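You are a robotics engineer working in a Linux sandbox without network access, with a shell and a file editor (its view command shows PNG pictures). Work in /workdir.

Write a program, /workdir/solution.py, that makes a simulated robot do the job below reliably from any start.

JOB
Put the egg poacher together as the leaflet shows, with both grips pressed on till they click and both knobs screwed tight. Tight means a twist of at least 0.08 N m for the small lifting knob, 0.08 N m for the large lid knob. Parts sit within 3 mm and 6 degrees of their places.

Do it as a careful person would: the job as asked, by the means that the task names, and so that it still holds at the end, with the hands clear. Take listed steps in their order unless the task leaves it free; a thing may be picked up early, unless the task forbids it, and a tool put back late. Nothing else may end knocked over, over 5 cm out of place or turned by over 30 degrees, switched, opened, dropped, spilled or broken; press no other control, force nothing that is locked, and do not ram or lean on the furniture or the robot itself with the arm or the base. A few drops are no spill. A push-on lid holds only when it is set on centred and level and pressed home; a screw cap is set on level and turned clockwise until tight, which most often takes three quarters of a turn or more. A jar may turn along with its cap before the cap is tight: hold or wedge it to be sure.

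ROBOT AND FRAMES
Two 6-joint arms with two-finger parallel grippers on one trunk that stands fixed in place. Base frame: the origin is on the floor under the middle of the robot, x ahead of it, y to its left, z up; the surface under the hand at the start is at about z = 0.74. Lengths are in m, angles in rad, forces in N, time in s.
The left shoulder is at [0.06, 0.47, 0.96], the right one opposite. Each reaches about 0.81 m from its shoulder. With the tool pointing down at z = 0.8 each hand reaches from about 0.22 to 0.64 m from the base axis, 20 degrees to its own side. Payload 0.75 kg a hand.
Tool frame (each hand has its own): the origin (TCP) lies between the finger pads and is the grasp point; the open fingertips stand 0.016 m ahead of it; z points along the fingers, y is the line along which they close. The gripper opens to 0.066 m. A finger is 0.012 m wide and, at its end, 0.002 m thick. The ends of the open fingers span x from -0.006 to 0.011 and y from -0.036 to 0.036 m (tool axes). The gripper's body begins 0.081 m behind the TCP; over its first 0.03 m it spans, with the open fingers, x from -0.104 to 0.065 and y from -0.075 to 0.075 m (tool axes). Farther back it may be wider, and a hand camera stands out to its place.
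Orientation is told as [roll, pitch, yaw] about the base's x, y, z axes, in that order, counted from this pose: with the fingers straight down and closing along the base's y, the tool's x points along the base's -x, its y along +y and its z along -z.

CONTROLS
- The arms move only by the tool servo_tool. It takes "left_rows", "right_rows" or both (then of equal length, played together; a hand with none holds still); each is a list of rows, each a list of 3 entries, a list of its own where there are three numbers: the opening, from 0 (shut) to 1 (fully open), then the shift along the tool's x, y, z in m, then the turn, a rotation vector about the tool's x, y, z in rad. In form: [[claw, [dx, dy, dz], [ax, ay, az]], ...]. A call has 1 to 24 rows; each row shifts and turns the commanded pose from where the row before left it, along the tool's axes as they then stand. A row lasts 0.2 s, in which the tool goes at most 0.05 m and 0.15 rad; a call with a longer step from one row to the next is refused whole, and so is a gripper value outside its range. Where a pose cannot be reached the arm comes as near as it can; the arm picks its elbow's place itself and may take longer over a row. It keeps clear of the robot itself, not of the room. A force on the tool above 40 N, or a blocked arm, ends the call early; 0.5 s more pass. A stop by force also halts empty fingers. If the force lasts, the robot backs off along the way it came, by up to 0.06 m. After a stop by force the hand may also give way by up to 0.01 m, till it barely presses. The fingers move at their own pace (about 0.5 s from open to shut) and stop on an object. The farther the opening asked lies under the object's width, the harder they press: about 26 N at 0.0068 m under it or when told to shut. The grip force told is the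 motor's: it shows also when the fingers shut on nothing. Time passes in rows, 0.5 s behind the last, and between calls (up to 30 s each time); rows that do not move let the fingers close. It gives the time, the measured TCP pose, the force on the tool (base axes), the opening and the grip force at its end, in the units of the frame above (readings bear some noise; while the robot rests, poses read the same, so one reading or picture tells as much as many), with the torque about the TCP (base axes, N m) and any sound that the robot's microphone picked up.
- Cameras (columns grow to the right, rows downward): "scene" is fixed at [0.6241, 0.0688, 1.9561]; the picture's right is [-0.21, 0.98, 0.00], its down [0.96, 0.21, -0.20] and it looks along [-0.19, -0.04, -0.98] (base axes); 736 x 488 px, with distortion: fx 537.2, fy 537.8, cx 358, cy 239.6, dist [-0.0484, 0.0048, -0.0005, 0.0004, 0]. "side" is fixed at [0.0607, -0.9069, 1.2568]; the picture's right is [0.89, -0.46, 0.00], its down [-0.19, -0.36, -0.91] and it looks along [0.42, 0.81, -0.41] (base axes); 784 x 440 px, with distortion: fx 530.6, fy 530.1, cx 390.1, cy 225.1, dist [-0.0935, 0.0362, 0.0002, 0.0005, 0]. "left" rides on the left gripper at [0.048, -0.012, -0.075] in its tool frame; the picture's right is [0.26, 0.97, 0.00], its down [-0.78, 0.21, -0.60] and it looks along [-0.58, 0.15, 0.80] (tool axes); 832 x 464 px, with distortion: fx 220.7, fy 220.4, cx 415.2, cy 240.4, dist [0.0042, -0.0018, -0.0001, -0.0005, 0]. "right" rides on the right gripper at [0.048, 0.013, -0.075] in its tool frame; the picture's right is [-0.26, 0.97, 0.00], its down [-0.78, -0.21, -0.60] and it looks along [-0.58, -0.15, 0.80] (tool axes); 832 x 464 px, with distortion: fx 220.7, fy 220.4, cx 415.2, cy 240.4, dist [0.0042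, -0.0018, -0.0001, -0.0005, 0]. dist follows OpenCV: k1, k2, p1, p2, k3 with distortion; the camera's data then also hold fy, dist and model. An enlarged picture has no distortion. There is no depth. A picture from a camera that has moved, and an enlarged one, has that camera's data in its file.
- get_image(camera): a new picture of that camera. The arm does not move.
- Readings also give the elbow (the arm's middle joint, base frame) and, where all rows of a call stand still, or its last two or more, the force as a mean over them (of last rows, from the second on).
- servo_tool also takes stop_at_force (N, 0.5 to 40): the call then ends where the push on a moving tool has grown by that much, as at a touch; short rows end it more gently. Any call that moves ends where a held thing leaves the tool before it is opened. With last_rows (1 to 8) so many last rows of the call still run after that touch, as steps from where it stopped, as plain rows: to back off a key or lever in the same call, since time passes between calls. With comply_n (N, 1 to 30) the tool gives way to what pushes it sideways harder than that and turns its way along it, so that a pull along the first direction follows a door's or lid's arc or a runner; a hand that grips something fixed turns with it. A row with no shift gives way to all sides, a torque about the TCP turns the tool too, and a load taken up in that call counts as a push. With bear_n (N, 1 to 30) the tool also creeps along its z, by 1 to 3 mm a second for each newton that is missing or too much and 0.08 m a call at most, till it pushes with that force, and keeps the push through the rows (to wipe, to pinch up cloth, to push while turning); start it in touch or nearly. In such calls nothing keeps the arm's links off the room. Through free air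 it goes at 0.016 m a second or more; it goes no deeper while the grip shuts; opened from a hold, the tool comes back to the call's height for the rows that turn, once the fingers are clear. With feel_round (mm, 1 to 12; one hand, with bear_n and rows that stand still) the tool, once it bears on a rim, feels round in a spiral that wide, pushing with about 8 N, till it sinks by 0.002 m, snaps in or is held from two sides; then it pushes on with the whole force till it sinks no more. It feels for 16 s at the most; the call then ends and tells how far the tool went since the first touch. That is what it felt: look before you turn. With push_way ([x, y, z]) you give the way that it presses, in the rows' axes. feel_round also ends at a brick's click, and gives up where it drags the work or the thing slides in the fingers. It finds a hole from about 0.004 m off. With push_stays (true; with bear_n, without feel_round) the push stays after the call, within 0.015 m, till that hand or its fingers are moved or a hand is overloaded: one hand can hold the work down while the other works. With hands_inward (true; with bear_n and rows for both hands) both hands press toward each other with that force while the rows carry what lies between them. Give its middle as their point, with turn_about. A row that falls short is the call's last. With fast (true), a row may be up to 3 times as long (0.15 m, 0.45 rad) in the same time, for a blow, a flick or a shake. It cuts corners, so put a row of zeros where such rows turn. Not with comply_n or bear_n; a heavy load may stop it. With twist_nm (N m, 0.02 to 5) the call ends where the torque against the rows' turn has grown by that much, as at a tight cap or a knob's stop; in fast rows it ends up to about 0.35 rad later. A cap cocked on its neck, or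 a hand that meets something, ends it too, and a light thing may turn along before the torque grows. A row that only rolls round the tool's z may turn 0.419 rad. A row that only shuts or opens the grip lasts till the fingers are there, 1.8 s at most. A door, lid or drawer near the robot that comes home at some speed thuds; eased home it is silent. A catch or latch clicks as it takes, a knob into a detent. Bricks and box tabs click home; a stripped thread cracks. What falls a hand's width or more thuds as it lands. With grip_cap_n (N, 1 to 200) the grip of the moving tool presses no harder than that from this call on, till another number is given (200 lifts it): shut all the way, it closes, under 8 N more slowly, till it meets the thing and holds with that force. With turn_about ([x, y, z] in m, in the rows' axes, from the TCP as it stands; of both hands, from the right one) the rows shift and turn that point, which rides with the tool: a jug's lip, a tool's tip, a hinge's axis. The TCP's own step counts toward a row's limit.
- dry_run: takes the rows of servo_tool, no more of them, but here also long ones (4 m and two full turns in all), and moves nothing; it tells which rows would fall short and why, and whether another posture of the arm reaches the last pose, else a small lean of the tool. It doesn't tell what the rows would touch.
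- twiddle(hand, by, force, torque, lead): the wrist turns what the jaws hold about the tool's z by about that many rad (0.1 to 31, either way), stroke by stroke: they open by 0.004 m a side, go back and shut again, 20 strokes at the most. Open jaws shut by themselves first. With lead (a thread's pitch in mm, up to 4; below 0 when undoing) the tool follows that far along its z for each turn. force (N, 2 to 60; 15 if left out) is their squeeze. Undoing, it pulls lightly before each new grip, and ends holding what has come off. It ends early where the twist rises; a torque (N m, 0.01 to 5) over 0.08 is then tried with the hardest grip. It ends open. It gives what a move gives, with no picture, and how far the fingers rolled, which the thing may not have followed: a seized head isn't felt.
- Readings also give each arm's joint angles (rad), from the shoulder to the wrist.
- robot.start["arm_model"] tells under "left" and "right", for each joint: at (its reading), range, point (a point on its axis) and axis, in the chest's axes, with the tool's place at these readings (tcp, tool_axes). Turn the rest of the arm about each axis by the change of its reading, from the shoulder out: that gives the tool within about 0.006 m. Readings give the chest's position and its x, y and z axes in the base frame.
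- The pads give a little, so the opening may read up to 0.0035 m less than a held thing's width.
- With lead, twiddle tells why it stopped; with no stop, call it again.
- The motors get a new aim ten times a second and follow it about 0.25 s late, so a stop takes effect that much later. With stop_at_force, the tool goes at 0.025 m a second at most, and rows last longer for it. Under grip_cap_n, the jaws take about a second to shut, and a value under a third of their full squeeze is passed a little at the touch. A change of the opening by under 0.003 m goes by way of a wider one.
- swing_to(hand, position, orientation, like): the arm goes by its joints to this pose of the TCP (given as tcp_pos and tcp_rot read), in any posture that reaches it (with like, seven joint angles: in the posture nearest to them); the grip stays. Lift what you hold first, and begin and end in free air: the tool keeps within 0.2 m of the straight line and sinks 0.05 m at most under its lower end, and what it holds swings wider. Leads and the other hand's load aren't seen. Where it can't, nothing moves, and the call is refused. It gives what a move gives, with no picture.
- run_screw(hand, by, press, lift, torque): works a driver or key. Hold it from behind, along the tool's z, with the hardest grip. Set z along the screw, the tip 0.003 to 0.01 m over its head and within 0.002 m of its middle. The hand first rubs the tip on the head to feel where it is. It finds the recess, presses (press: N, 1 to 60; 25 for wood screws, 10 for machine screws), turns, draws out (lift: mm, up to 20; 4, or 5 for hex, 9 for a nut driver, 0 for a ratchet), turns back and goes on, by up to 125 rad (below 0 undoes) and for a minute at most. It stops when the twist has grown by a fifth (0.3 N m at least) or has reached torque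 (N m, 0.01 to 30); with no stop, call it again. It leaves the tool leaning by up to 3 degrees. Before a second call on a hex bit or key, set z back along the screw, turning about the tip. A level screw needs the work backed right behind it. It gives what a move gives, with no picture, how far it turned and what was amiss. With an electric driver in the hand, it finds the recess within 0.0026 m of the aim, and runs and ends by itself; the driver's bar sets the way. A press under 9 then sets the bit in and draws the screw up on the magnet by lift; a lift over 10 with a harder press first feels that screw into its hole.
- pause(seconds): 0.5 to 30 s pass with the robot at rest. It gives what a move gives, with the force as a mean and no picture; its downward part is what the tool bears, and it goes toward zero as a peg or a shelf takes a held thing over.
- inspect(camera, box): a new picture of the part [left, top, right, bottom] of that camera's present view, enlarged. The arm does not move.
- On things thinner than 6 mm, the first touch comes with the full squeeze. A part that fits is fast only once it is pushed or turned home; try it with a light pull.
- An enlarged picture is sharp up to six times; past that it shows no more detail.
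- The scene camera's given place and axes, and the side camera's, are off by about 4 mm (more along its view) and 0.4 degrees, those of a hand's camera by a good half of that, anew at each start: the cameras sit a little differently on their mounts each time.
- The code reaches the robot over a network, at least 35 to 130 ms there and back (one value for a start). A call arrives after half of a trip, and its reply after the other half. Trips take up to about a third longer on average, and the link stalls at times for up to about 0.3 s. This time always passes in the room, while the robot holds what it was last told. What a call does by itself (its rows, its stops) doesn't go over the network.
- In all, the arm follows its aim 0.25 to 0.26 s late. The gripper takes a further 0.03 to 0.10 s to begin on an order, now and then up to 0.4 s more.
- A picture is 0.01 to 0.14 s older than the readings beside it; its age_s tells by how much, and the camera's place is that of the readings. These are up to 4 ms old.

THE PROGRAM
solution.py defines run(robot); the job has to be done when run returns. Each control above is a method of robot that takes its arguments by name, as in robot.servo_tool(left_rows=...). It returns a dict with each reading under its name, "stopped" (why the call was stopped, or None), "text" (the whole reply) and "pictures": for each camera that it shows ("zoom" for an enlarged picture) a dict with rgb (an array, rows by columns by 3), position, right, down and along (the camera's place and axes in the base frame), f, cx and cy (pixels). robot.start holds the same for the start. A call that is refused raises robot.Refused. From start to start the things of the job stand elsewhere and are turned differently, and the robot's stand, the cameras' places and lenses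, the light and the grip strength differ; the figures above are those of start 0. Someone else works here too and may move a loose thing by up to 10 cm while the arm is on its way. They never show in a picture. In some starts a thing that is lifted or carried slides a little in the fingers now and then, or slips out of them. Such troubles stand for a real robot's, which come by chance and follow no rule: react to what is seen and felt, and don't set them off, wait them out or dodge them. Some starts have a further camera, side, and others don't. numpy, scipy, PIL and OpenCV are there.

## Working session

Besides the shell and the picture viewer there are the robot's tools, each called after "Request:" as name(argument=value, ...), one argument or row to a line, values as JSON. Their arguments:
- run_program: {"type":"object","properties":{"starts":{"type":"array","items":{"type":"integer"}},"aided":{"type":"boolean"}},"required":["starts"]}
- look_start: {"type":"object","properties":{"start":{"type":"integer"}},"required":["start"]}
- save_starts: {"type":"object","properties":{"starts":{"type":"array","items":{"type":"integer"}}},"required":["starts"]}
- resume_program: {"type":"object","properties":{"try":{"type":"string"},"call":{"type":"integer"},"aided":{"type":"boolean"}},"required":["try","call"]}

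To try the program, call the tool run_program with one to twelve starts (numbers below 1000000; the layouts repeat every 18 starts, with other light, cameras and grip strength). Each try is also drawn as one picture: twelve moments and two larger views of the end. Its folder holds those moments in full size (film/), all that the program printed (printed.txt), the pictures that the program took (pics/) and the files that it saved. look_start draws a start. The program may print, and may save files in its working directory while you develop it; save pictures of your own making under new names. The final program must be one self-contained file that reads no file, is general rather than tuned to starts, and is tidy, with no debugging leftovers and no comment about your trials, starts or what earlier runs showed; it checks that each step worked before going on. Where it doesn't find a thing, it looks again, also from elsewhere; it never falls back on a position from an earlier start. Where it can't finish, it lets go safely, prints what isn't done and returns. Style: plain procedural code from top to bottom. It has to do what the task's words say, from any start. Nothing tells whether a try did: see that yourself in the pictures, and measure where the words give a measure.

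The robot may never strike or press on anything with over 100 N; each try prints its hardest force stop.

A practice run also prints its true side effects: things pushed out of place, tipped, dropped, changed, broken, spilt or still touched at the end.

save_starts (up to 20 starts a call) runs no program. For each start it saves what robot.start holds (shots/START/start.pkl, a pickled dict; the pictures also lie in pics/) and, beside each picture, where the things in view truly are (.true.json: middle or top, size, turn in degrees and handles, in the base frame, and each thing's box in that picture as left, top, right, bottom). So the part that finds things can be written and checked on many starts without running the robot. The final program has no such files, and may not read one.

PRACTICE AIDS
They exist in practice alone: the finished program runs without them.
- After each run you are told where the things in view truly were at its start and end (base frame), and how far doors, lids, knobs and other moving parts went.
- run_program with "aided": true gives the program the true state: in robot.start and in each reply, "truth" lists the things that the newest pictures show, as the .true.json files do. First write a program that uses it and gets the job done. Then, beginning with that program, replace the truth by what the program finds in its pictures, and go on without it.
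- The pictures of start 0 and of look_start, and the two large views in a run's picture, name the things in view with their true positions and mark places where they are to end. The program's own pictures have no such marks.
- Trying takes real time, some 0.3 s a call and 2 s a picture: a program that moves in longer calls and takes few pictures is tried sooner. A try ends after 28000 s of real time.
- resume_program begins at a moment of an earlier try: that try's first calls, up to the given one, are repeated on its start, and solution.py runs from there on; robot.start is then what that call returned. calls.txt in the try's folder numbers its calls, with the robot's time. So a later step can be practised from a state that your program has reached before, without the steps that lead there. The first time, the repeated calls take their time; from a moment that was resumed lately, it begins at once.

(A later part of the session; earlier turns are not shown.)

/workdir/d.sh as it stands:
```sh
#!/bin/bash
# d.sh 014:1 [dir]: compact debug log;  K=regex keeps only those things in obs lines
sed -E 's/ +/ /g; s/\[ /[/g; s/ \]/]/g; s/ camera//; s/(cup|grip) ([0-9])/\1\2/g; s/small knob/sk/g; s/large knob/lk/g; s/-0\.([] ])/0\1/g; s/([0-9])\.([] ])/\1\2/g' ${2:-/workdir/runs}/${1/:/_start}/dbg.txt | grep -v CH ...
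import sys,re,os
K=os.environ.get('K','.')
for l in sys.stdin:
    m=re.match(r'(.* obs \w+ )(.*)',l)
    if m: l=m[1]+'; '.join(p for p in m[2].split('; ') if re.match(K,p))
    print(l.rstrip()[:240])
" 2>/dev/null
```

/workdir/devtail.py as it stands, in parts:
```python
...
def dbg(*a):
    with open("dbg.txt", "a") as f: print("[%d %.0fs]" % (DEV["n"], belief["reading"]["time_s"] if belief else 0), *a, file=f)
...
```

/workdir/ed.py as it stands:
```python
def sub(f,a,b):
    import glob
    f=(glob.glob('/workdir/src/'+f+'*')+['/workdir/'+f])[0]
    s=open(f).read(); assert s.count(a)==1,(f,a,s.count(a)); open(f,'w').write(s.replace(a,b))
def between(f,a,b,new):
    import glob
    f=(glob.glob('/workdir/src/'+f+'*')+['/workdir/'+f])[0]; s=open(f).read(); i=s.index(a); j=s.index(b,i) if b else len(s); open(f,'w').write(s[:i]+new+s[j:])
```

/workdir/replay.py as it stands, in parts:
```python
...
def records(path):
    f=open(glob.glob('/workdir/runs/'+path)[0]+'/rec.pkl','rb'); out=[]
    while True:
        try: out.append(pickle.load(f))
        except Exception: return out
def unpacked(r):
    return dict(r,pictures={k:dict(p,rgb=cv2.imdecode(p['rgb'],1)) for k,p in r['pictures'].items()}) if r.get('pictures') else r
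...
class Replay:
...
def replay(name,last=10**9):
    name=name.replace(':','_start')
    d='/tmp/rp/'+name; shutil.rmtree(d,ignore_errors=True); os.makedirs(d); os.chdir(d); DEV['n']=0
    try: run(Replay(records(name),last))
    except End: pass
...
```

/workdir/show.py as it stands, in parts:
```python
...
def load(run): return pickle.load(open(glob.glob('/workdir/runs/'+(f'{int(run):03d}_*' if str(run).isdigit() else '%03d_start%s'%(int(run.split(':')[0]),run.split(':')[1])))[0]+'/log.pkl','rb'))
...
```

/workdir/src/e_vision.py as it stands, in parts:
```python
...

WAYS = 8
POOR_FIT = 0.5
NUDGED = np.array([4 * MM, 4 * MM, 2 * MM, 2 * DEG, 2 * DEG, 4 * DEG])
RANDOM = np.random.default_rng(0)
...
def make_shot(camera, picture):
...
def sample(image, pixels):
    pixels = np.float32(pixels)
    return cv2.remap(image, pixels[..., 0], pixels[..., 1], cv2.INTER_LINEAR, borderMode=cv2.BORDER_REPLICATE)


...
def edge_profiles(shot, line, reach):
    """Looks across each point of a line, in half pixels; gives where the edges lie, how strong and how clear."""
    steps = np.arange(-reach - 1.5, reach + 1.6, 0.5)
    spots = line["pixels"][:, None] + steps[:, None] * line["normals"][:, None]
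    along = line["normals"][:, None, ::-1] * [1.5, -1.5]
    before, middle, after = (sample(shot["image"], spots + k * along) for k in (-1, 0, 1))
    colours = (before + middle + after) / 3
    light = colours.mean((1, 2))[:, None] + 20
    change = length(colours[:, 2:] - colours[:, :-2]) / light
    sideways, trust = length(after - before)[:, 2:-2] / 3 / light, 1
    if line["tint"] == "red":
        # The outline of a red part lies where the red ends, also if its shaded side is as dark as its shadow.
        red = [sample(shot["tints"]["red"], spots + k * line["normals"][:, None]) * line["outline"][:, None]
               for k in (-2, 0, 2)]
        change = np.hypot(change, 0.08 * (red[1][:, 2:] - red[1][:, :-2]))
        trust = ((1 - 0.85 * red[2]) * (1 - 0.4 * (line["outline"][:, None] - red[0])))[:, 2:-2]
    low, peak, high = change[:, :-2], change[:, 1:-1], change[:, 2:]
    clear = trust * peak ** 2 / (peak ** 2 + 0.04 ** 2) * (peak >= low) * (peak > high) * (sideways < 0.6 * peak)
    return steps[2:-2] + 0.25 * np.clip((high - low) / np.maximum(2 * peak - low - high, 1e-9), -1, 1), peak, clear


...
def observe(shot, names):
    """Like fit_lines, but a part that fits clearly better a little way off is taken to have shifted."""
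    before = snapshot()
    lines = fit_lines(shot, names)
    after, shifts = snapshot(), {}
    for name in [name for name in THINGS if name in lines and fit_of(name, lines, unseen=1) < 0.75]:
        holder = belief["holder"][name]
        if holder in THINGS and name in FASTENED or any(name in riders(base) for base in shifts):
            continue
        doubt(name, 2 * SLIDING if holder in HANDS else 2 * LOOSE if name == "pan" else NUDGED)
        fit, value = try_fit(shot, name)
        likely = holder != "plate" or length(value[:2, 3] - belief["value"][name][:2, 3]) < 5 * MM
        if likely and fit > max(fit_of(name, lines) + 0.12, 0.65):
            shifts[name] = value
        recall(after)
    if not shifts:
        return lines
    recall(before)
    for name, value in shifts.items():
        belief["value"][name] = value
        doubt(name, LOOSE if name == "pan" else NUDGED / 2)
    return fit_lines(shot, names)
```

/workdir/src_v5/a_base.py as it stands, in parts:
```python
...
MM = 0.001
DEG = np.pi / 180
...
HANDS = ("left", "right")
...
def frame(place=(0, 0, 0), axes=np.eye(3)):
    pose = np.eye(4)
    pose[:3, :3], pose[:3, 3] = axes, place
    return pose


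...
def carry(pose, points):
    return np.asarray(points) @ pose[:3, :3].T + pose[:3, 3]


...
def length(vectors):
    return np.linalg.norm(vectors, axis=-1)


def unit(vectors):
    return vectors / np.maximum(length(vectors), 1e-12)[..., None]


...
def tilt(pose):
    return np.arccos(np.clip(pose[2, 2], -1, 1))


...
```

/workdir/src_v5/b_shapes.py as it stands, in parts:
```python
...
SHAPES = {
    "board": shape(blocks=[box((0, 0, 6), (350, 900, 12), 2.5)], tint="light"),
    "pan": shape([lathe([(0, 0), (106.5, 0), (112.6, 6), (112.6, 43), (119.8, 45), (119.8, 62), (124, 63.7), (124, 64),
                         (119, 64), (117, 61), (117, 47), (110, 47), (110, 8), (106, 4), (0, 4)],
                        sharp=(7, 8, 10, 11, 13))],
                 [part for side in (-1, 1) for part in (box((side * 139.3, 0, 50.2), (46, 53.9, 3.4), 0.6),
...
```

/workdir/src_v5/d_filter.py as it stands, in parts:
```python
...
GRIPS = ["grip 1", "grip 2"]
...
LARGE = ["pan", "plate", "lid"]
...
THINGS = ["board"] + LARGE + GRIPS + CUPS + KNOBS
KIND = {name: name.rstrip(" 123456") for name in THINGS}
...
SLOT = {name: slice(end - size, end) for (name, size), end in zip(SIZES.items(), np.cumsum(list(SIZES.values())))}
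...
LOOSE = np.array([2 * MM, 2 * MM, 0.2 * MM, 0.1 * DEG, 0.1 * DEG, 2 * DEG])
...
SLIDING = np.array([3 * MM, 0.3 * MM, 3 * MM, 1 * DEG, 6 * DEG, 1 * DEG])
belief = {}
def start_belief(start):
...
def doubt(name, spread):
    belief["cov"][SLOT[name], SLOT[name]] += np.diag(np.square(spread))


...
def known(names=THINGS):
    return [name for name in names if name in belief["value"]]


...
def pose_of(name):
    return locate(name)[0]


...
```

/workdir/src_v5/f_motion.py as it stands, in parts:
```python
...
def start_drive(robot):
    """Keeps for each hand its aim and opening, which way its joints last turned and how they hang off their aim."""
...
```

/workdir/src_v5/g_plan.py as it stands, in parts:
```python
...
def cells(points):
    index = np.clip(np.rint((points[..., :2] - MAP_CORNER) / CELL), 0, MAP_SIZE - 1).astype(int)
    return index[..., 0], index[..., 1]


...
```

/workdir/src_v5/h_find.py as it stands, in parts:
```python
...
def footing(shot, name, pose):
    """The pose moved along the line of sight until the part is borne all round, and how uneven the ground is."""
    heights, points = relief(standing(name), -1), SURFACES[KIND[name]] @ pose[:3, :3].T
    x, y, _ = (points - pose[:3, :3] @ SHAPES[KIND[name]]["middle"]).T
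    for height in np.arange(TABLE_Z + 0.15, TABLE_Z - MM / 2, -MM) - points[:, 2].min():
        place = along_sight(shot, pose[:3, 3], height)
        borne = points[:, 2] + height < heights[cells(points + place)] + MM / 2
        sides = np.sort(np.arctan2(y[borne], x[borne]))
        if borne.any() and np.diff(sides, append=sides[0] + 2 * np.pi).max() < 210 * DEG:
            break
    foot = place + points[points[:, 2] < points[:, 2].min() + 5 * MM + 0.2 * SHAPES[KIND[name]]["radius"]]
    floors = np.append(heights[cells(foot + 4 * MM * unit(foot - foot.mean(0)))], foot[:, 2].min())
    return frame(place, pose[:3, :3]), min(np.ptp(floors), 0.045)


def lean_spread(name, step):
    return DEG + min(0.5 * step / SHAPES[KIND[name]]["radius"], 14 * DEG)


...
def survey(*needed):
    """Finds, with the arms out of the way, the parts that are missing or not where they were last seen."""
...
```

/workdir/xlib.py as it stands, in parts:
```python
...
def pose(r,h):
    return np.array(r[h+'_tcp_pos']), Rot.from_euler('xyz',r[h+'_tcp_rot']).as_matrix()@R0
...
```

View /workdir/v/a.png

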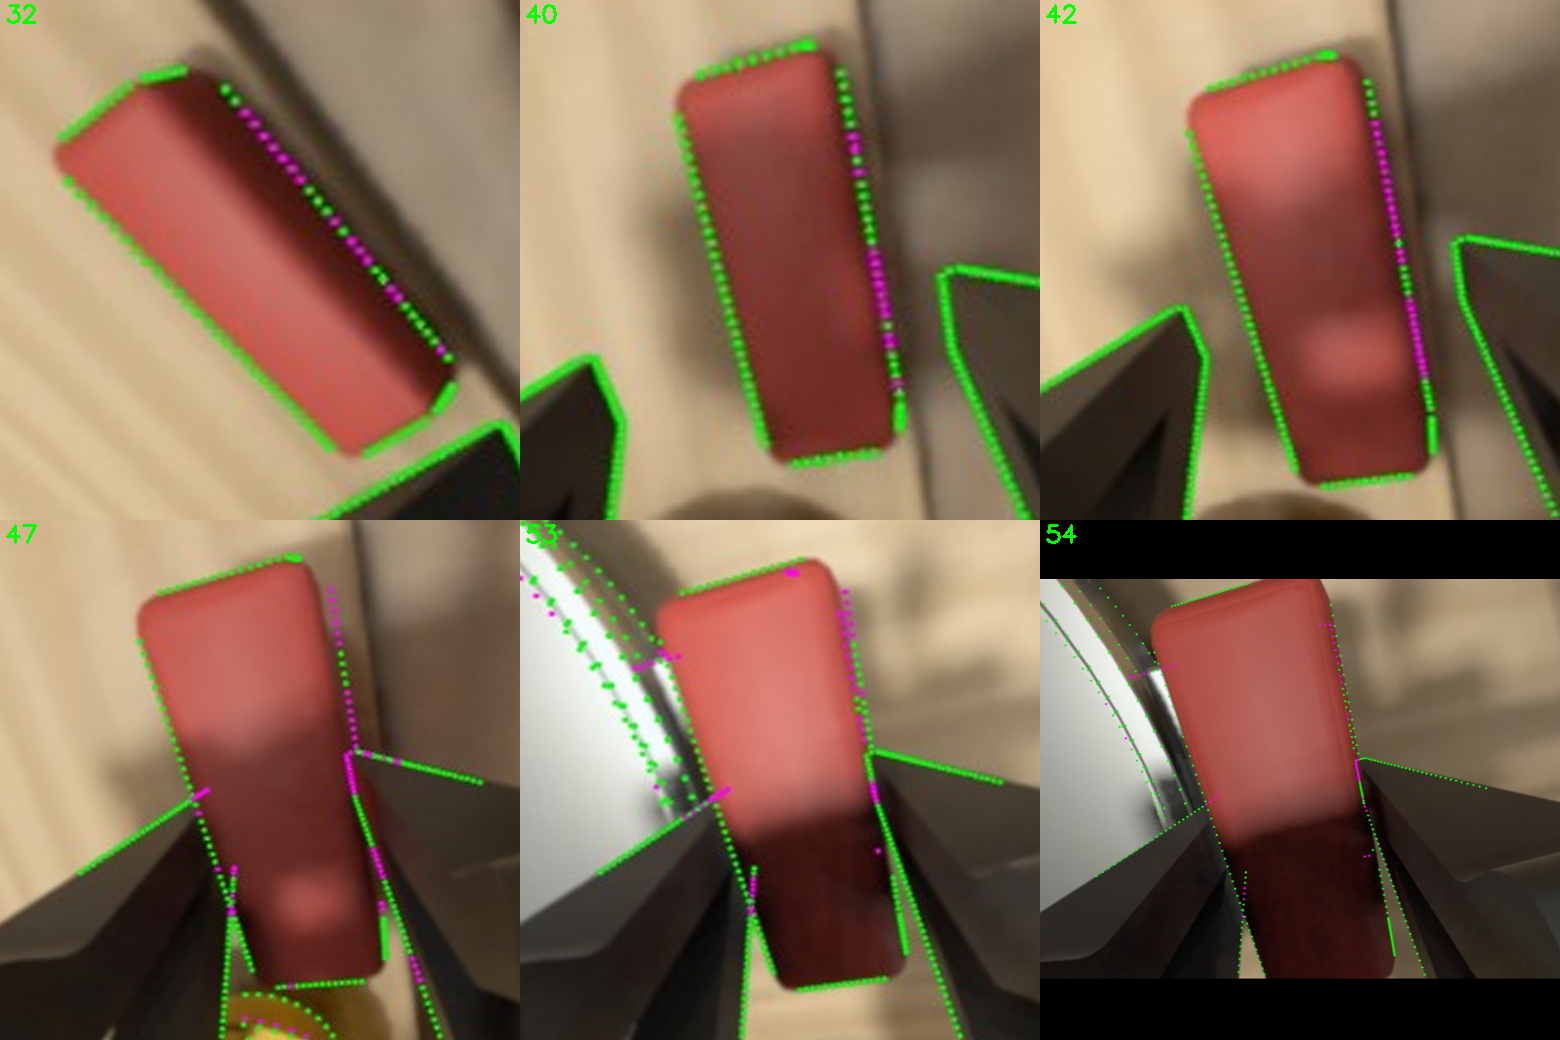

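```bash
cd /workdir && cat > gs.py <<'EOF'
import sys,re,numpy as np
def stats(base,runs):
    out={}
    for r in runs:
        held=None
        for l in open(f'{base}/{r}/dbg.txt'):
            if 'STEP fit_cover' in l or 'seated' in l and '11' in r: break
            m=re.search(r'STEP fit_grip (grip \d)',l)
            if m: g=m[1]; held=False
            if 'lift [' in l: held=True
            if 'MISS ' in l or 'MISHAP' in l or ' find ' in l: held=held and False
            m=re.search(r'obs (\w+)',l)
            if m and held is not None and 'scene' not in m[1]:
                k=re.search(g+r' ([\d.]+)/(\d+)( d\[([^\]]*)\])?',l)
                if k and int(k[2])>=3:
                    d=np.array(k[4].split(),float) if k[4] else np.zeros(6)
                    out.setdefault(('held' if held else 'free')+('Z' if 'Z' in m[1] else ''),[]).append([float(k[1]),np.linalg.norm(d[:3]),np.linalg.norm(d[3:])])
    for k,v in sorted(out.items()):
        v=np.array(v); print(k,len(v),'fit %.3f p10 %.2f'%(v[:,0].mean(),np.percentile(v[:,0],10)),'d %.2f max %.1f'%(v[:,1].mean(),v[:,1].max()),'rot %.2f max %.1f'%(v[:,2].mean(),v[:,2].max()))
stats(sys.argv[1],['020_start%d'%s for s in (0,3,4,5,10,11,14,16)])
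EOF
cat > rg.sh <<'EOF'
for s in 0 3 4 5 10 11 14 16; do n=$(grep -m1 'STEP fit_cover' runs/020_start$s/dbg.txt | tr -d '[' | cut -d' ' -f1); echo "020:$s ${n:-66}"; done | xargs -P2 -L1 python3 replay.py >/dev/null; python3 gs.py /tmp/rp
EOF
python3 gs.py runs; time bash rg.sh
```

```text
free 58 fit 0.939 p10 0.85 d 0.52 max 7.2 rot 0.42 max 2.9
held 68 fit 0.957 p10 0.92 d 0.42 max 6.4 rot 0.37 max 3.6
heldZ 24 fit 0.990 p10 0.98 d 0.04 max 0.5 rot 0.09 max 1.3
free 54 fit 0.904 p10 0.75 d 0.47 max 6.6 rot 0.42 max 2.8
held 59 fit 0.920 p10 0.85 d 0.57 max 6.8 rot 0.64 max 4.3
heldZ 20 fit 0.969 p10 0.94 d 0.03 max 0.6 rot 0.05 max 1.0
real	1m32.492s
user	2m51.350s
sys	0m3.805s
```

```bash
cd /workdir && for s in 0 3 4 5 10 14 16; do K='grip' ./d.sh 020:$s /tmp/rp | grep -E 'obs (left|right)' | grep -oE '^\[[0-9]+ |obs \w+|grip. 0\.[0-7][0-9]/([7-9]|10)[^;]*' | tr '\n' ' ' | sed 's/\[\([0-9]*\)  obs/\n\1 obs/g' | grep grip | sed "s/^/$s: /"; done | head -40
```

```text
5: 92 obs left grip2 0.65/10 d[0.1 0.8 -1.6 1.5 -1.8 -0.1] 
5: 102 obs left grip2 0.75/10 
10: 78 obs left grip2 0.75/9 d[1.1 1.2 -0.6 -1.3 0 1.3] 
14: 32 obs left grip1 0.76/10 d[-0.6 -0.2 0.5 -0.4 -1.7 -0.6] 
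14: 35 obs left grip1 0.64/10 d[2.3 0.6 -0.6 0.5 -1.2 -0.2] 
14: 38 obs left grip1 0.57/10 
14: 45 obs left grip1 0.71/9 d[-1.6 -3.1 -5.8 -1.3 -3.7 1.8] 
16: 27 obs right grip2 0.75/10 d[-0.6 1.2 3.3 0.7 1.8 -1.2] 
16: 32 obs left grip1 0.65/10 
```

```bash
cd /workdir && cat > hk.py <<'EOF'
ims=[]
for run,calls in (("020_start5",[92]),("020_start14",[35,38,45]),("020_start16",[32])):
    R=records(run)
    for c in calls:
        rep_=unpacked(R[c][2]); cam,p=list(rep_['pictures'].items())[0]; sh=make_shot('scene',p)
        n,lab,st,ce=cv2.connectedComponentsWithStats(np.uint8(sh['tints']['red']>0.9)); k=1+np.argmax(st[1:,4]); x,y=ce[k]; r=0.75*max(st[k,2:4])
        M=np.float32([[190/r,0,190-x*190/r],[0,190/r,190-y*190/r]])
        w=lambda im: cv2.warpAffine(im,M,(380,380),flags=cv2.INTER_CUBIC)
        ims.append(np.vstack([w(np.uint8(255*(p['rgb'][:,:,::-1]/255)**0.7)),w(cv2.imread(f'/tmp/rp/{run}/ov/{c:03d}.jpg')),np.dstack([w(np.uint8(255*sh['tints']['red']))]*3)]))
cv2.imwrite('/workdir/v/a.png',np.hstack(ims))
EOF
python3 replay.py x hk.py
```

```text
(no output)
```

View /workdir/v/a.png

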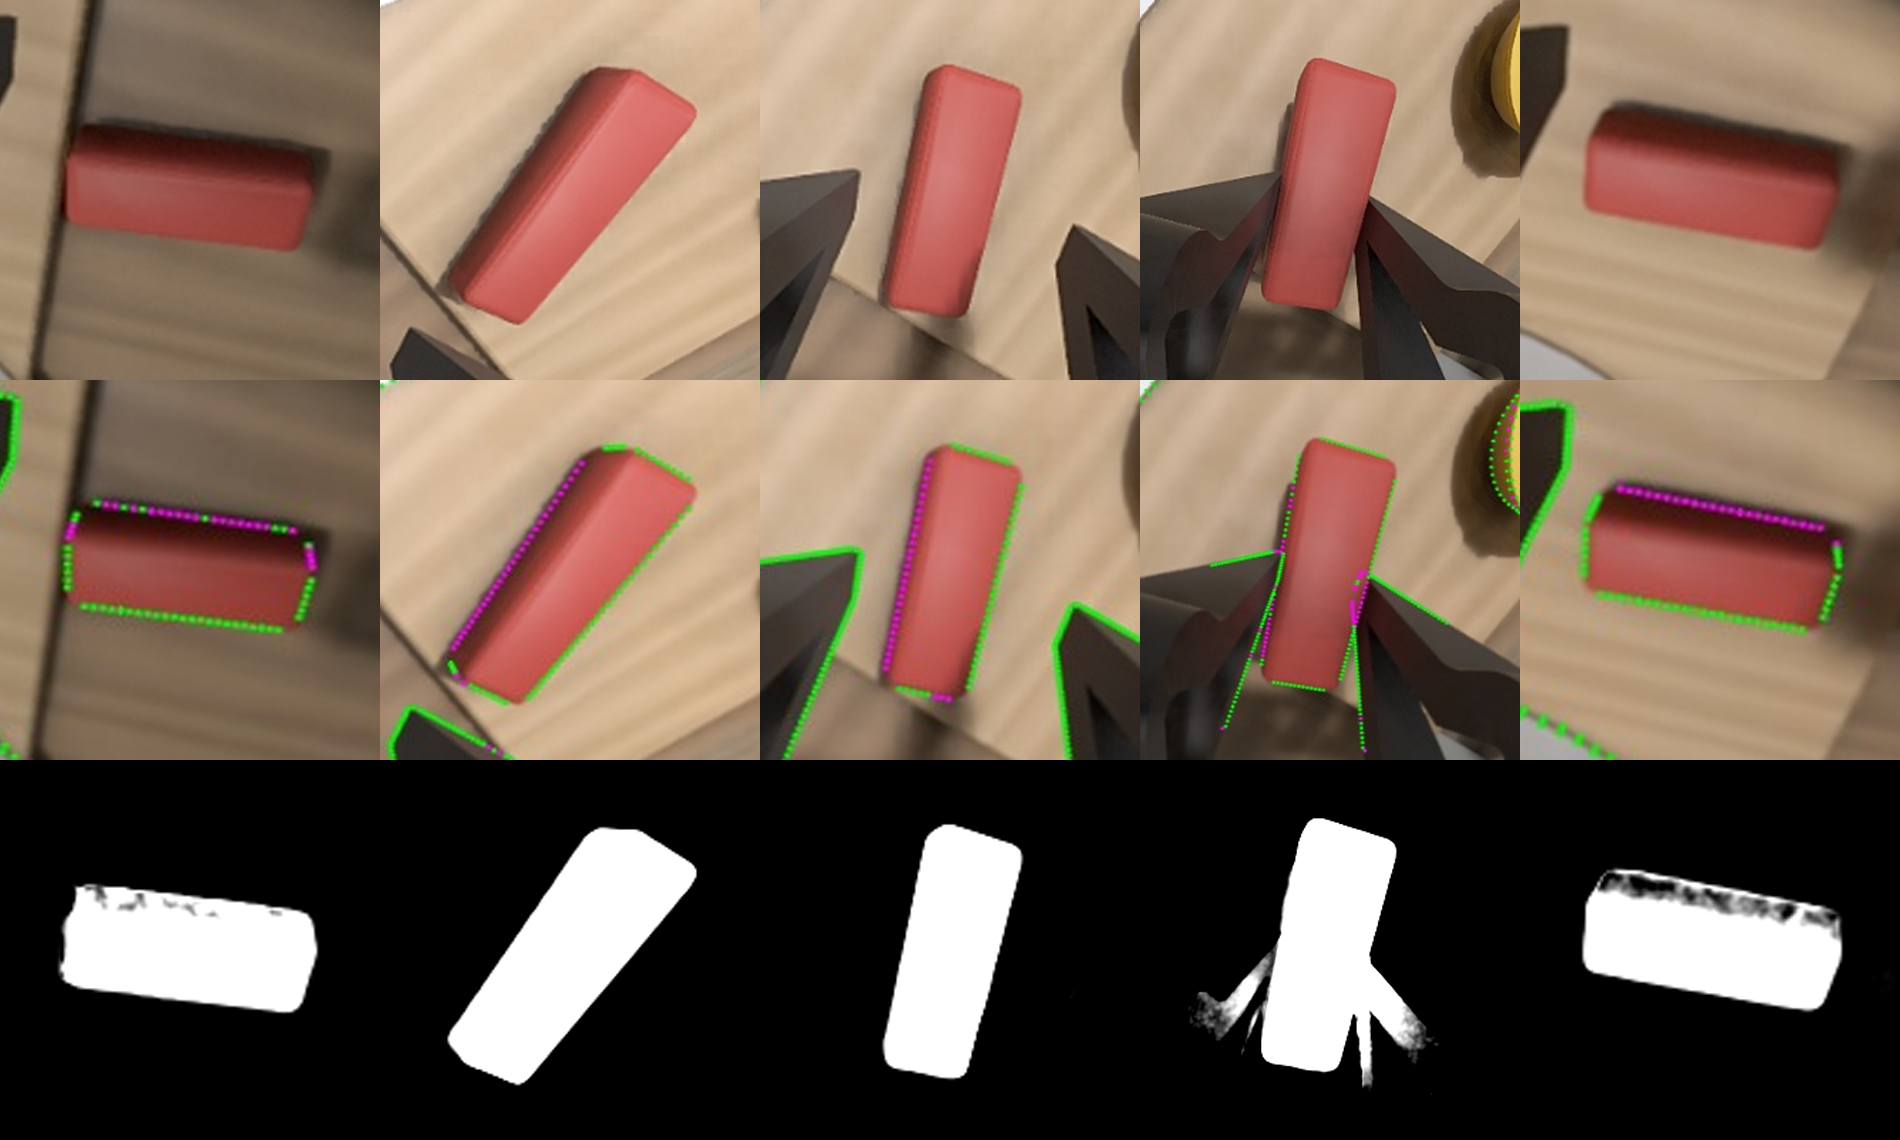

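```bash
cd /workdir && python3 - <<'EOF'
from ed import *
between('e_','    if line["tint"] == "red":','    low, peak, high','''    if line["tint"] == "red":
        # At the outline of a red part the redness falls; at the edge of its shaded side it does not.
        redness = np.log((colours[..., 0] + 8) / (colours[..., 1] + 8))
        trust = np.clip((redness[:, :-4] - redness[:, 4:]) / P1 + ~line["outline"][:, None], 0.15, 1)
        change = np.hypot(change, P2 * (redness[:, :-2] - redness[:, 2:]))
''')
sub('e_','trust = np.clip((redness[:, :-4] - redness[:, 4:]) / P1 + ~line["outline"][:, None], 0.15, 1)','trust = np.where(line["outline"][:, None], np.clip((redness[:, :-4] - redness[:, 4:]) / P1, 0.15, 1), 1)')
sub('e_','WAYS = 8\n','WAYS = 8\nimport os; P1, P2 = map(float, os.environ.get("P", "0.06 0").split())\n')
between('h_','    foot = place + points','def lean_spread','''    foot = place + points[points[:, 2] < points[:, 2].min() + 5 * MM + 0.2 * SHAPES[KIND[name]]["radius"]]
    floors = np.append(heights[cells(foot + 4 * MM * unit(foot - foot.mean(0)))], foot[:, 2].min())
    middle = heights[cells(foot.mean(0) + 7 * MM * unit((foot - foot.mean(0)) * [1, 1, 0]))]
    steady = floors.max() - MM < min(foot[:, 2].min(), middle.min())
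    return frame(place, pose[:3, :3]), 0 if steady else min(np.ptp(floors), 0.045)


''')
EOF
P="0.06 0" bash rg.sh; grep -h 'find grip' /tmp/rp/020_start{0,3,4,5,10,11,14,16}/dbg.txt | cut -c1-80; P="0.06 0.4" bash rg.sh
```

```text
free 50 fit 0.901 p10 0.64 d 0.78 max 7.5 rot 1.07 max 24.4
held 51 fit 0.960 p10 0.91 d 0.51 max 6.4 rot 0.51 max 3.5
heldZ 16 fit 0.979 p10 0.95 d 0.07 max 1.1 rot 0.08 max 1.3
[7 6s] find grip 1 0.96 (array([312., 489., 741.]), 68, 3, 12)
[8 6s] find grip 2 0.98 (array([ 310., -367.,  751.]), -78, 1, 0)
[7 6s] find grip 1 1.00 (array([347., 534., 739.]), -75, 0, 0)
[8 6s] find grip 2 0.85 (array([ 361., -475.,  739.]), -40, 1, 0)
[7 6s] find grip 1 0.99 (array([313., 519., 752.]), -60, 1, 12)
[8 6s] find grip 2 1.00 (array([ 361., -401.,  746.]), 15, 10, 12)
[7 6s] find grip 1 1.00 (array([ 426., -171.,  751.]), -68, 1, 0)
[8 6s] find grip 2 0.93 (array([435., 558., 741.]), 6, 4, 12)
[7 6s] find grip 1 0.98 (array([ 347., -386.,  751.]), -92, 1, 0)
[8 6s] find grip 2 0.89 (array([395., 481., 762.]), -33, 76, 12)
[8 6s] find grip 1 0.93 (array([341., 418., 751.]), -43, 1, 12)
[8 6s] find grip 2 0.99 (array([ 326., -202.,  751.]), 3, 1, 0)
[7 6s] find grip 1 0.95 (array([440., 427., 764.]), -158, 91, 0)
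[8 6s] find grip 2 1.00 (array([ 374., -481.,  739.]), -95, 1, 0)
[7 6s] find grip 1 0.92 (array([391., 384., 764.]), 3, 90, 0)
[8 6s] find grip 2 0.99 (array([ 302., -442.,  740.]), -93, 3, 12)
free 41 fit 0.902 p10 0.65 d 0.69 max 5.8 rot 1.33 max 22.8
held 34 fit 0.960 p10 0.91 d 0.42 max 6.3 rot 0.35 max 1.8
heldZ 10 fit 0.984 p10 0.98 d 0.10 max 1.0 rot 0.10 max 1.0
```

```bash
cd /workdir && python3 - <<'EOF'
from ed import *
between('e_','    if line["tint"] == "red":','    low, peak, high','''    if line["tint"] == "red":
        # A red part ends where the red ends; an edge with bright red beyond it is only that of its shaded side.
        red = sample(shot["tints"]["red"], spots) * line["outline"][:, None]
        glow = (red * colours[..., 0])[:, 4:] / (np.percentile(red * colours[..., 0], 95) + 1)
        trust = 1 - P1 * np.clip((glow - 0.3) / 0.15, 0, 1)
        change = np.hypot(change, P2 * (red[:, 2:] - red[:, :-2]))
''')
sub('e_','glow = (red * colours[..., 0])[:, 4:] / (np.percentile(red * colours[..., 0], 95) + 1)','glow = np.pad(red * colours[..., 0], ((0, 0), (0, 3)), "edge")[:, 7:] / (np.percentile(red * colours[..., 0], 95) + 1)')
EOF
cat > fb.py <<'EOF'
import json
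part=int(os.environ['PART'])
for d in sorted(glob.glob('/workdir/runs/01[345]_*')+glob.glob('/workdir/runs/020_*'))[part::2]:
    name=d.split('/')[-1]; s=int(name.split('start')[1]); f=open(d+'/rec.pkl','rb'); R=[pickle.load(f) for _ in range(26)]
    os.makedirs('/tmp/fb%d'%part,exist_ok=True); os.chdir('/tmp/fb%d'%part); robot=Replay(R); start_belief(robot.start); start_drive(robot)
    THINGS[:]=["board"]+LARGE+GRIPS
    try: survey("board")
    except End: pass
    tr=json.load(open(glob.glob(f'/workdir/shots/{s%18}/pics/*scene*.true.json')[0])); tr=tr if isinstance(tr,list) else tr['things']
    for g in known(GRIPS):
        m=carry(pose_of(g),SHAPES['grip']['middle']); t=min((t for t in tr if 'grip' in t['name']),key=lambda t:length(m-t['centre']))
        sz=np.sqrt(belief['cov'][SLOT[g],SLOT[g]][2,2])/MM
        print(name,g,'true',t['tilt'],'got',round(tilt(pose_of(g))/DEG),'dz %.1f sz %.1f'%((m[2]-t['centre'][2])/MM,sz),'BAD'*int(abs(t['tilt']-tilt(pose_of(g))/DEG)>8),'FLAT'*int(sz<0.5))
EOF
cat > fb.sh <<'EOF'
(PART=0 python3 replay.py x fb.py > /tmp/f0 & PART=1 python3 replay.py x fb.py > /tmp/f1; wait); cat /tmp/f0 /tmp/f1 > /tmp/f; echo "P=$P n $(wc -l < /tmp/f) flat $(grep -c FLAT /tmp/f)"; grep -E 'BAD' /tmp/f
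EOF
for p in "0 0" "0.85 0" "0.85 0.08"; do P="$p" bash fb.sh; done
```

```text
P=0 0 n 58 flat 31
014_start8 grip 1 true 14 got 104 dz 1.5 sz 5.0 BAD 
015_start8 grip 1 true 14 got 104 dz 1.5 sz 5.0 BAD 
020_start14 grip 1 true 0 got 89 dz 1.3 sz 1.0 BAD 
014_start7 grip 2 true 0 got 89 dz 1.7 sz 1.0 BAD 
020_start13 grip 1 true 0 got 90 dz 1.3 sz 1.0 BAD 
P=0.85 0 n 58 flat 30
014_start8 grip 1 true 14 got 104 dz 1.5 sz 5.0 BAD 
015_start8 grip 1 true 14 got 104 dz 1.5 sz 5.0 BAD 
020_start14 grip 1 true 0 got 89 dz 1.3 sz 1.0 BAD 
014_start7 grip 2 true 0 got 95 dz 0.9 sz 5.0 BAD 
015_start7 grip 1 true 0 got 94 dz 1.7 sz 5.0 BAD 
020_start13 grip 1 true 0 got 90 dz 1.3 sz 1.0 BAD 
P=0.85 0.08 n 58 flat 32
014_start10 grip 2 true 16 got 80 dz 2.6 sz 5.0 BAD 
014_start8 grip 1 true 14 got 104 dz 1.5 sz 5.0 BAD 
015_start10 grip 2 true 16 got 80 dz 2.6 sz 5.0 BAD 
015_start8 grip 1 true 14 got 104 dz 1.5 sz 5.0 BAD 
020_start14 grip 1 true 0 got 91 dz 1.3 sz 1.0 BAD 
014_start7 grip 2 true 0 got 89 dz 1.7 sz 1.0 BAD 
015_start7 grip 1 true 0 got 94 dz 1.5 sz 5.0 BAD 
```

```bash
cd /workdir && python3 - <<'EOF'
from ed import *
sub('e_','''        doubt(name, 2 * SLIDING if holder in HANDS else 2 * LOOSE if name == "pan" else NUDGED)
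''','''        doubt(name, 2 * SLIDING if holder in HANDS else NUDGED if holder or name in LARGE[1:] else 2 * LOOSE)
''')
sub('e_','''        doubt(name, LOOSE if name == "pan" else NUDGED / 2)
''','''        doubt(name, NUDGED / 2 if belief["holder"][name] or name in LARGE[1:] else LOOSE)
''')
EOF
for p in "0 0" "0.85 0" "0.85 0.08"; do echo $p; P="$p" bash rg.sh; for s in 0 3 4 5 10 11 14 16; do K='grip' ./d.sh 020:$s /tmp/rp | grep -E 'obs (left|right)' | grep -E 'd\[\S+ \S+ -?([3-9]|1[0-9])' | sed "s/^/$s: /" | cut -c1-130; done; done
```

```text
0 0
free 50 fit 0.929 p10 0.86 d 0.54 max 6.4 rot 0.58 max 8.9
held 55 fit 0.962 p10 0.93 d 0.46 max 6.4 rot 0.37 max 2.7
heldZ 18 fit 0.987 p10 0.98 d 0.03 max 0.5 rot 0.06 max 1.0
0: [18 24s] obs left grip1 0.84/10 d[5.5 -6.9 8.9 0.1 1.9 0.9]
0: [20 27s] obs left grip1 0.91/10 d[-0.1 -4 3 0.9 -0.7 0]
4: [48 76s] obs left grip1 0.97/7 d[0.6 -0.4 -6.4 -0.3 -0.7 -0.6]
5: [92 136s] obs left grip2 0.68/10 d[-4.6 -1.8 4 0.7 0.4 -0.5]
10: [20 26s] obs left grip2 1.00/1 d[-3.7 -2 3.9 -0.2 1.5 -0.2]
16: [25 38s] obs right grip2 0.88/10 d[-1.7 5.1 7.8 -0.8 -1.2 0.7]
16: [27 41s] obs right grip2 0.81/10 d[-0.3 1.3 4 -1.3 2.2 -1.3]
0.85 0
free 50 fit 0.925 p10 0.85 d 0.51 max 6.2 rot 0.53 max 8.1
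held 55 fit 0.961 p10 0.92 d 0.45 max 5.9 rot 0.41 max 2.7
heldZ 18 fit 0.983 p10 0.97 d 0.03 max 0.5 rot 0.06 max 1.0
0: [18 24s] obs left grip1 0.84/10 d[4.5 -7.3 9.1 -0.9 -0.8 0.6]
4: [48 76s] obs left grip1 0.99/7 d[1.2 -0.2 -5.8 0.3 0.5 -0.8]
5: [92 136s] obs left grip2 0.68/10 d[-4.4 -1.7 4.1 1.1 -0.7 -0.3]
10: [20 26s] obs left grip2 1.00/1 d[-3.7 -1.9 3.8 -0.2 1.5 -0.2]
16: [25 38s] obs right grip2 0.88/10 d[-1.7 5.2 7.8 -0.8 -1.2 0.7]
16: [27 41s] obs right grip2 0.81/10 d[-0.2 1.2 4 -1.9 2.2 -1.3]
0.85 0.08
free 50 fit 0.938 p10 0.90 d 0.30 max 2.5 rot 0.25 max 3.0
held 56 fit 0.965 p10 0.93 d 0.44 max 6.0 rot 0.50 max 2.5
heldZ 18 fit 0.986 p10 0.98 d 0.00 max 0.0 rot 0.00 max 0.0
0: [18 24s] obs left grip1 0.84/10 d[5.9 -6.8 9.5 2 0.4 0.4]
4: [48 76s] obs left grip1 1.00/7 d[1.1 -0.1 -5.9 0.5 0.6 -0.8]
10: [20 26s] obs left grip2 1.00/1 d[-3.8 -1.9 3.9 -0.2 1.7 -0.2]
16: [25 38s] obs right grip2 0.88/10 d[-1.6 4.8 8.3 -4 -1.4 0.7]
16: [27 41s] obs right grip2 0.81/10 d[-0.3 1.4 3.6 1.1 2.2 -1.3]
```

```bash
cd /workdir && python3 - <<'EOF'
from ed import *
sub('e_','import os; P1, P2 = map(float, os.environ.get("P", "0.06 0").split())\n','')
sub('e_','1 - P1 *','1 - 0.85 *'); sub('e_','P2 * (red','0.08 * (red')
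EOF
for s in 0 3 4 5 6 9 10 12 13 14 16; do ./d.sh 020:$s | grep -E 'PLAN|REST|inhand' | awk '/PLAN|REST/{p=$4" "$5} /inhand/{print p, $0}' | tr -d '[]' | awk -v s=$s '{if ($6*$6+$7*$7+$8*$8>12 || $9*$9+$10*$10+$11*$11>25) print s": "$0}'; done; for s in 9 14 16 12; do echo "== $s"; K='plate|sk' ./d.sh 020:$s | grep -B7 -A4 -m1 -E 'left the tool|missed the plate' | cut -c1-170; done
```

```text
== 9
[482 648s] CUPS cup1 inf right | [0.3 0 0.2 0.3]; [0.2 -0.1 0.8 0.9]; [0.6 0.4 0.3 0.2]; [0.4 0.1 0.4 2.1]; [0.9 0.1 0.1 0.7]
[482 648s] STROKES left [40 14.84 -105.16]
[485 657s] obs sceneZ plate 0.90/1
[486 657s] obs left plate 0.85/2; sk 0.87/9
[496 670s] obs sceneZ plate 0.90/1 d[-3.2 2.3 -18.1 0.2 2 16.7]
[497 670s] obs left plate 0.87/2; sk 0.80/9
[497 670s] swung0 d [0.7 -0.2 0.3 -0.2 -0.1 17.3] F [-4.6, 3.8, 1.0] [0.0, -0.01, 0.03] w 0.0002
[498 670s] >> servo_tool stopped in row 1 (left hand): the held thing left the tool; the commanded pose is now the measured one []
[498 672s] MISHAP stopped in row 1 (left hand): the held thing left the tool; the commanded pose is now the measured one
[507 680s] STROKES left [40 14.92 -105.08]
[510 688s] obs sceneZ plate 0.60/0 d[-0.4 0.5 -0.2 -0.6 -0.4 0.8]
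[511 688s] obs left plate 0.90/2 d[-0.4 0.3 0.3 0.9 0.5 0]; sk 0.90/9 d[-0.3 0 0.3 0.9 0.5 0]
== 14
[94 141s] obs left plate 0.91/6
[96 143s] obs sceneZ plate 0.92/4
[97 143s] obs left plate 0.91/5
[99 146s] lift [0 0 20]
[101 147s] obs sceneZ plate 0.96/4 d[-0.9 -0.1 0 0.3 -0.2 -0.1]
[102 147s] obs left plate 0.94/4
[102 147s] inhand [0.07 0.05 0.55 -0.03 -0.36 0.07] 0.0181
[103 147s] >> servo_tool stopped in row 8 (left hand): the held thing left the tool; the commanded pose is now the measured one []
[103 150s] MISHAP stopped in row 8 (left hand): the held thing left the tool; the commanded pose is now the measured one
[109 159s] cand plate 0.87 [623 349 752] 0
[110 159s] cand plate 0.88 [623 349 752] 0
[111 159s] cand plate 0.13 [420 -171 752] 0
== 16
[113 160s] obs left plate 0.92/6
[115 162s] obs sceneZ plate 0.90/3
[116 162s] obs left plate 0.90/6
[118 165s] lift [0 0 20]
[120 166s] obs sceneZ plate 0.96/4
[121 166s] obs left plate 0.93/4
[121 166s] inhand [-0.25 0.07 0.56 -0.39 -0.45 -0.57] 0.0183
[122 166s] >> servo_tool stopped in row 7 (left hand): the held thing left the tool; the commanded pose is now the measured one []
[122 169s] MISHAP stopped in row 7 (left hand): the held thing left the tool; the commanded pose is now the measured one
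[128 178s] cand plate 0.95 [573 281 752] 0
[128 178s] find plate 0.95 (array([573., 281., 752]), -30, 0, 12)
[138 178s] PLAN plate left cost 0.7 pitch 35
== 12
[123 174s] STEP fit_cover plate
[123 174s] PLAN plate left cost 0.6 pitch 30
[126 183s] obs sceneZ plate 0.86/4
[127 183s] obs left plate 0.88/6
[129 185s] obs sceneZ plate 0.85/4
[130 185s] obs left plate 0.92/5
[133 189s] lift [0 0 20]
[134 190s] MISHAP the fingers missed the plate
[140 200s] cand plate 0.87 [561 359 753] 0
[141 200s] cand plate 0.88 [561 359 753] 0
[142 200s] cand plate 0.24 [820 -48 752] 0
[143 200s] cand plate 0.19 [817 -73 752] 0
```

```bash
cd /workdir && for a in 3:3 5:2 6:3 12:3 12:1 13:4; do s=${a%:*}; c=${a#*:}; echo "== $s"; K="cup$c" ./d.sh 020:$s | grep -vE 'obs \w+ *$' | grep -B5 -A14 -m1 -E "cup$c lies otherwise" | grep -E "obs|other|MISHAP" | cut -c1-150; done
```

```text
== 3
[464 666s] obs right cup3 0.76/8
[465 666s] other cup3 0.81 0.98 [0 0 -35]
[465 666s] obs rightZ cup3 0.98/7 d[0.2 0 0.1 -0.1 0 -0.9]
[465 666s] MISHAP the cup3 lies otherwise than planned
[477 684s] obs right cup3 0.88/7 d[0.3 -0.1 0 0 0 1.9]
[478 684s] other cup3 0.98 0.00 [0 0 -5]
[478 684s] obs rightZ cup3 0.98/7 d[0.1 0.4 0 0 0 -1.4]
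[480 686s] obs right cup3 0.89/7
[481 686s] other cup3 0.97 0.00 [0 0 0]
[481 686s] obs rightZ cup3 0.97/7
[485 691s] obs right cup3 0.95/3 d[-0.9 1.3 -1.2 0.2 0.4 -0.2]
[488 697s] obs sceneZ cup3 1.00/3
[489 697s] obs right cup3 0.94/3
[491 699s] obs sceneZ cup3 0.99/3
== 5
[371 548s] obs left cup2 0.79/8
[372 548s] other cup2 0.81 0.97 [0 0 -25]
[372 548s] obs leftZ cup2 0.96/8 d[-0.1 0 0.1 0 0 -1.4]
[372 548s] MISHAP the cup2 lies otherwise than planned
[388 568s] obs left cup2 0.91/8
[389 568s] other cup2 0.96 0.00 [0 0 0]
[389 568s] obs leftZ cup2 0.96/8
[391 571s] obs left cup2 0.90/7
[392 571s] other cup2 0.95 0.00 [0 0 0]
[392 571s] obs leftZ cup2 0.95/7
[398 578s] obs left cup2 0.89/5 d[0.5 -0.5 0.4 -0.9 -1.2 0.1]
[401 585s] obs sceneZ cup2 1.00/4 d[-0.3 0.1 -1.1 0.3 -0.4 0]
[402 585s] obs left cup2 0.90/5
[404 587s] obs sceneZ cup2 0.99/4 d[0.1 -0.1 0.2 0.4 -0.1 -1.2]
== 6
[430 603s] obs right cup3 0.81/8
[431 603s] other cup3 0.87 0.99 [0 0 30]
[431 603s] obs rightZ cup3 0.99/8 d[0.2 0.2 0.2 0 0 -2]
[431 603s] MISHAP the cup3 lies otherwise than planned
[444 618s] obs right cup3 0.83/8
[445 618s] other cup5 0.99 0.00 [0 0 0]
[447 621s] obs right cup3 0.86/8
[448 621s] other cup5 0.98 0.00 [0 0 5]
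[452 625s] obs right cup3 0.86/8
== 12
[412 598s] obs right cup3 0.85/7
[413 598s] other cup3 0.84 0.96 [0 0 30]
[413 598s] obs rightZ cup3 0.96/8 d[0 0.1 0.3 -0.1 -0.1 -2.4]
[413 598s] MISHAP the cup3 lies otherwise than planned
[426 616s] obs right cup3 0.94/4 d[-1.3 0.2 0 0 0 0]
[427 616s] other cup1 0.80 0.98 [0 0 145]
[427 616s] MISHAP the cup1 lies otherwise than planned
[441 632s] other cup1 0.96 0.00 [0 0 0]
[444 635s] other cup1 0.95 0.00 [0 0 -5]
== 12
[426 616s] obs right cup1 0.80/8
[427 616s] other cup1 0.80 0.98 [0 0 145]
[427 616s] obs rightZ cup1 0.98/8 d[0 0.1 0.3 -0.1 0 -1.3]
[427 616s] MISHAP the cup1 lies otherwise than planned
[440 632s] obs right cup1 0.92/7 d[-0.1 0.5 0 0 0 1]
[441 632s] other cup1 0.96 0.00 [0 0 0]
[441 632s] obs rightZ cup1 0.96/7
[443 635s] obs right cup1 0.89/7
[444 635s] other cup1 0.95 0.00 [0 0 -5]
[444 635s] obs rightZ cup1 0.95/7
[448 640s] obs right cup1 0.86/5
[450 644s] obs sceneZ cup1 1.00/0
[451 644s] obs right cup1 0.91/5
[453 646s] obs sceneZ cup1 1.00/0
== 13
[553 736s] obs right cup4 0.82/7
[554 736s] other cup4 0.84 0.98 [0 0 -30]
[554 736s] obs rightZ cup4 0.98/7 d[0.1 0 0.3 0.1 -0.1 -1.9]
[554 736s] MISHAP the cup4 lies otherwise than planned
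[567 750s] obs right cup4 0.97/7
[568 750s] other cup4 1.00 0.00 [0 0 -5]
[568 750s] obs rightZ cup4 1.00/7
[570 752s] obs right cup4 0.95/8
[571 752s] other cup4 0.99 0.00 [0 0 -5]
[571 752s] obs rightZ cup4 0.99/8
[575 756s] obs right cup4 0.93/5 d[1.4 0.6 -0.9 0.2 -1.2 0.1]
[577 761s] obs sceneZ cup4 1.00/0
[578 761s] obs right cup4 0.95/5
[580 763s] obs sceneZ cup4 1.00/0
```

```bash
cd /workdir && cat > hk.py <<'EOF'
import re
for d in sorted(glob.glob('/workdir/runs/015_*')+glob.glob('/workdir/runs/020_*')):
    f=open(d+'/rec.pkl','rb'); F=[]
    for i in range(330):
        try: n,kw,r=pickle.load(f)
        except Exception: break
        if n=='servo_tool' and 0.017<r['left_grip_width']<0.0195: F.append((r['left_finger_force'],r['left_force'][2],r['left_grip_width']*1000))
    txt=open(d+'/dbg.txt').read(); held=None; sl=[]
    for l in txt.split('\n'):
        m=re.search(r'(PLAN|REST) (\w+( \d| knob)?)',l)
        if m: g=m[2]; held=0
        if 'inhand' in l:
            held=1; v=np.array(l.split('[')[2].split(']')[0].split(),float)
            if length(v[:3])>2.8 or length(v[3:])>4: sl.append("%s@lift %.0fmm %.0fdeg"%(g,length(v[:3]),length(v[3:])))
        if 'lined' in l or 'MISHAP' in l: held=0
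        if held and ' obs ' in l:
            k=re.search(g+r' ([\d.]+)/(\d+) d\[([^\]]*)\]',l)
            if k:
                v=np.array(k[3].split(),float)
                if length(v[:3])>2.8 or length(v[3:])>4: sl.append("%s %.0fmm %.0fdeg"%(g,length(v[:3]),length(v[3:])))
    print(d[-11:],np.round(np.median(F,0),1) if F else None,'DROP'*len(re.findall('MISHAP.*(left the tool|missed the plate)',txt)),sl)
EOF
python3 replay.py x hk.py
```

```text
/015_start1 [27.1 -0.4 18.2]  ['grip 2 4mm 0deg', 'cup 1 2mm 6deg', 'cup 1 4mm 4deg', 'cup 2 5mm 1deg', 'cup 4 3mm 7deg', 'cup 4 6mm 8deg']
015_start10 [33.1 -0.8 18.3]  ['lid 24mm 23deg']
015_start15 [32.9 -0.8 18. ]  []
/015_start2 [27.2 -0.5 18.1]  []
/015_start7 [21.  -0.6 18.4] DROPDROP ['grip 2 3mm 3deg', 'grip 2 2mm 8deg', 'cup 2 5mm 3deg', 'cup 2 3mm 1deg', 'lid 4mm 3deg']
/015_start8 [24.2 -1.6 18. ]  ['cup 1 7mm 2deg']
/020_start0 [25.7  0.1 18.2]  ['grip 2 3mm 2deg', 'cup 1 5mm 2deg', 'cup 6 4mm 2deg', 'cup 5 5mm 4deg']
020_start10 [33.  -0.5 18.3]  []
020_start11 None  ['grip 1@lift 5mm 3deg', 'grip 1 3mm 4deg']
020_start12 [33.1 -0.5 18.2] DROP ['cup 5 5mm 2deg']
020_start13 [21.9 -0.8 18.4]  []
020_start14 [28.  -0.2 18.4] DROP ['plate 4mm 2deg', 'cup 3 6mm 2deg']
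020_start16 [25.2 -0.6 18.1] DROP ['cup 3 6mm 1deg', 'large knob 5mm 4deg']
/020_start3 [33.1 -0.5 18.1]  []
/020_start4 [33.  -0.5 18.3]  ['grip 1 6mm 1deg', 'cup 5 5mm 1deg', 'cup 4 6mm 1deg']
/020_start5 [32.9 -0.8 18.3]  []
/020_start6 [28.  -1.2 18.3]  ['large knob 3mm 5deg', 'large knob 2mm 4deg']
/020_start9 [29.1 -1.4 18. ] DROP ['grip 2@lift 3mm 2deg', 'grip 2 3mm 1deg']
```

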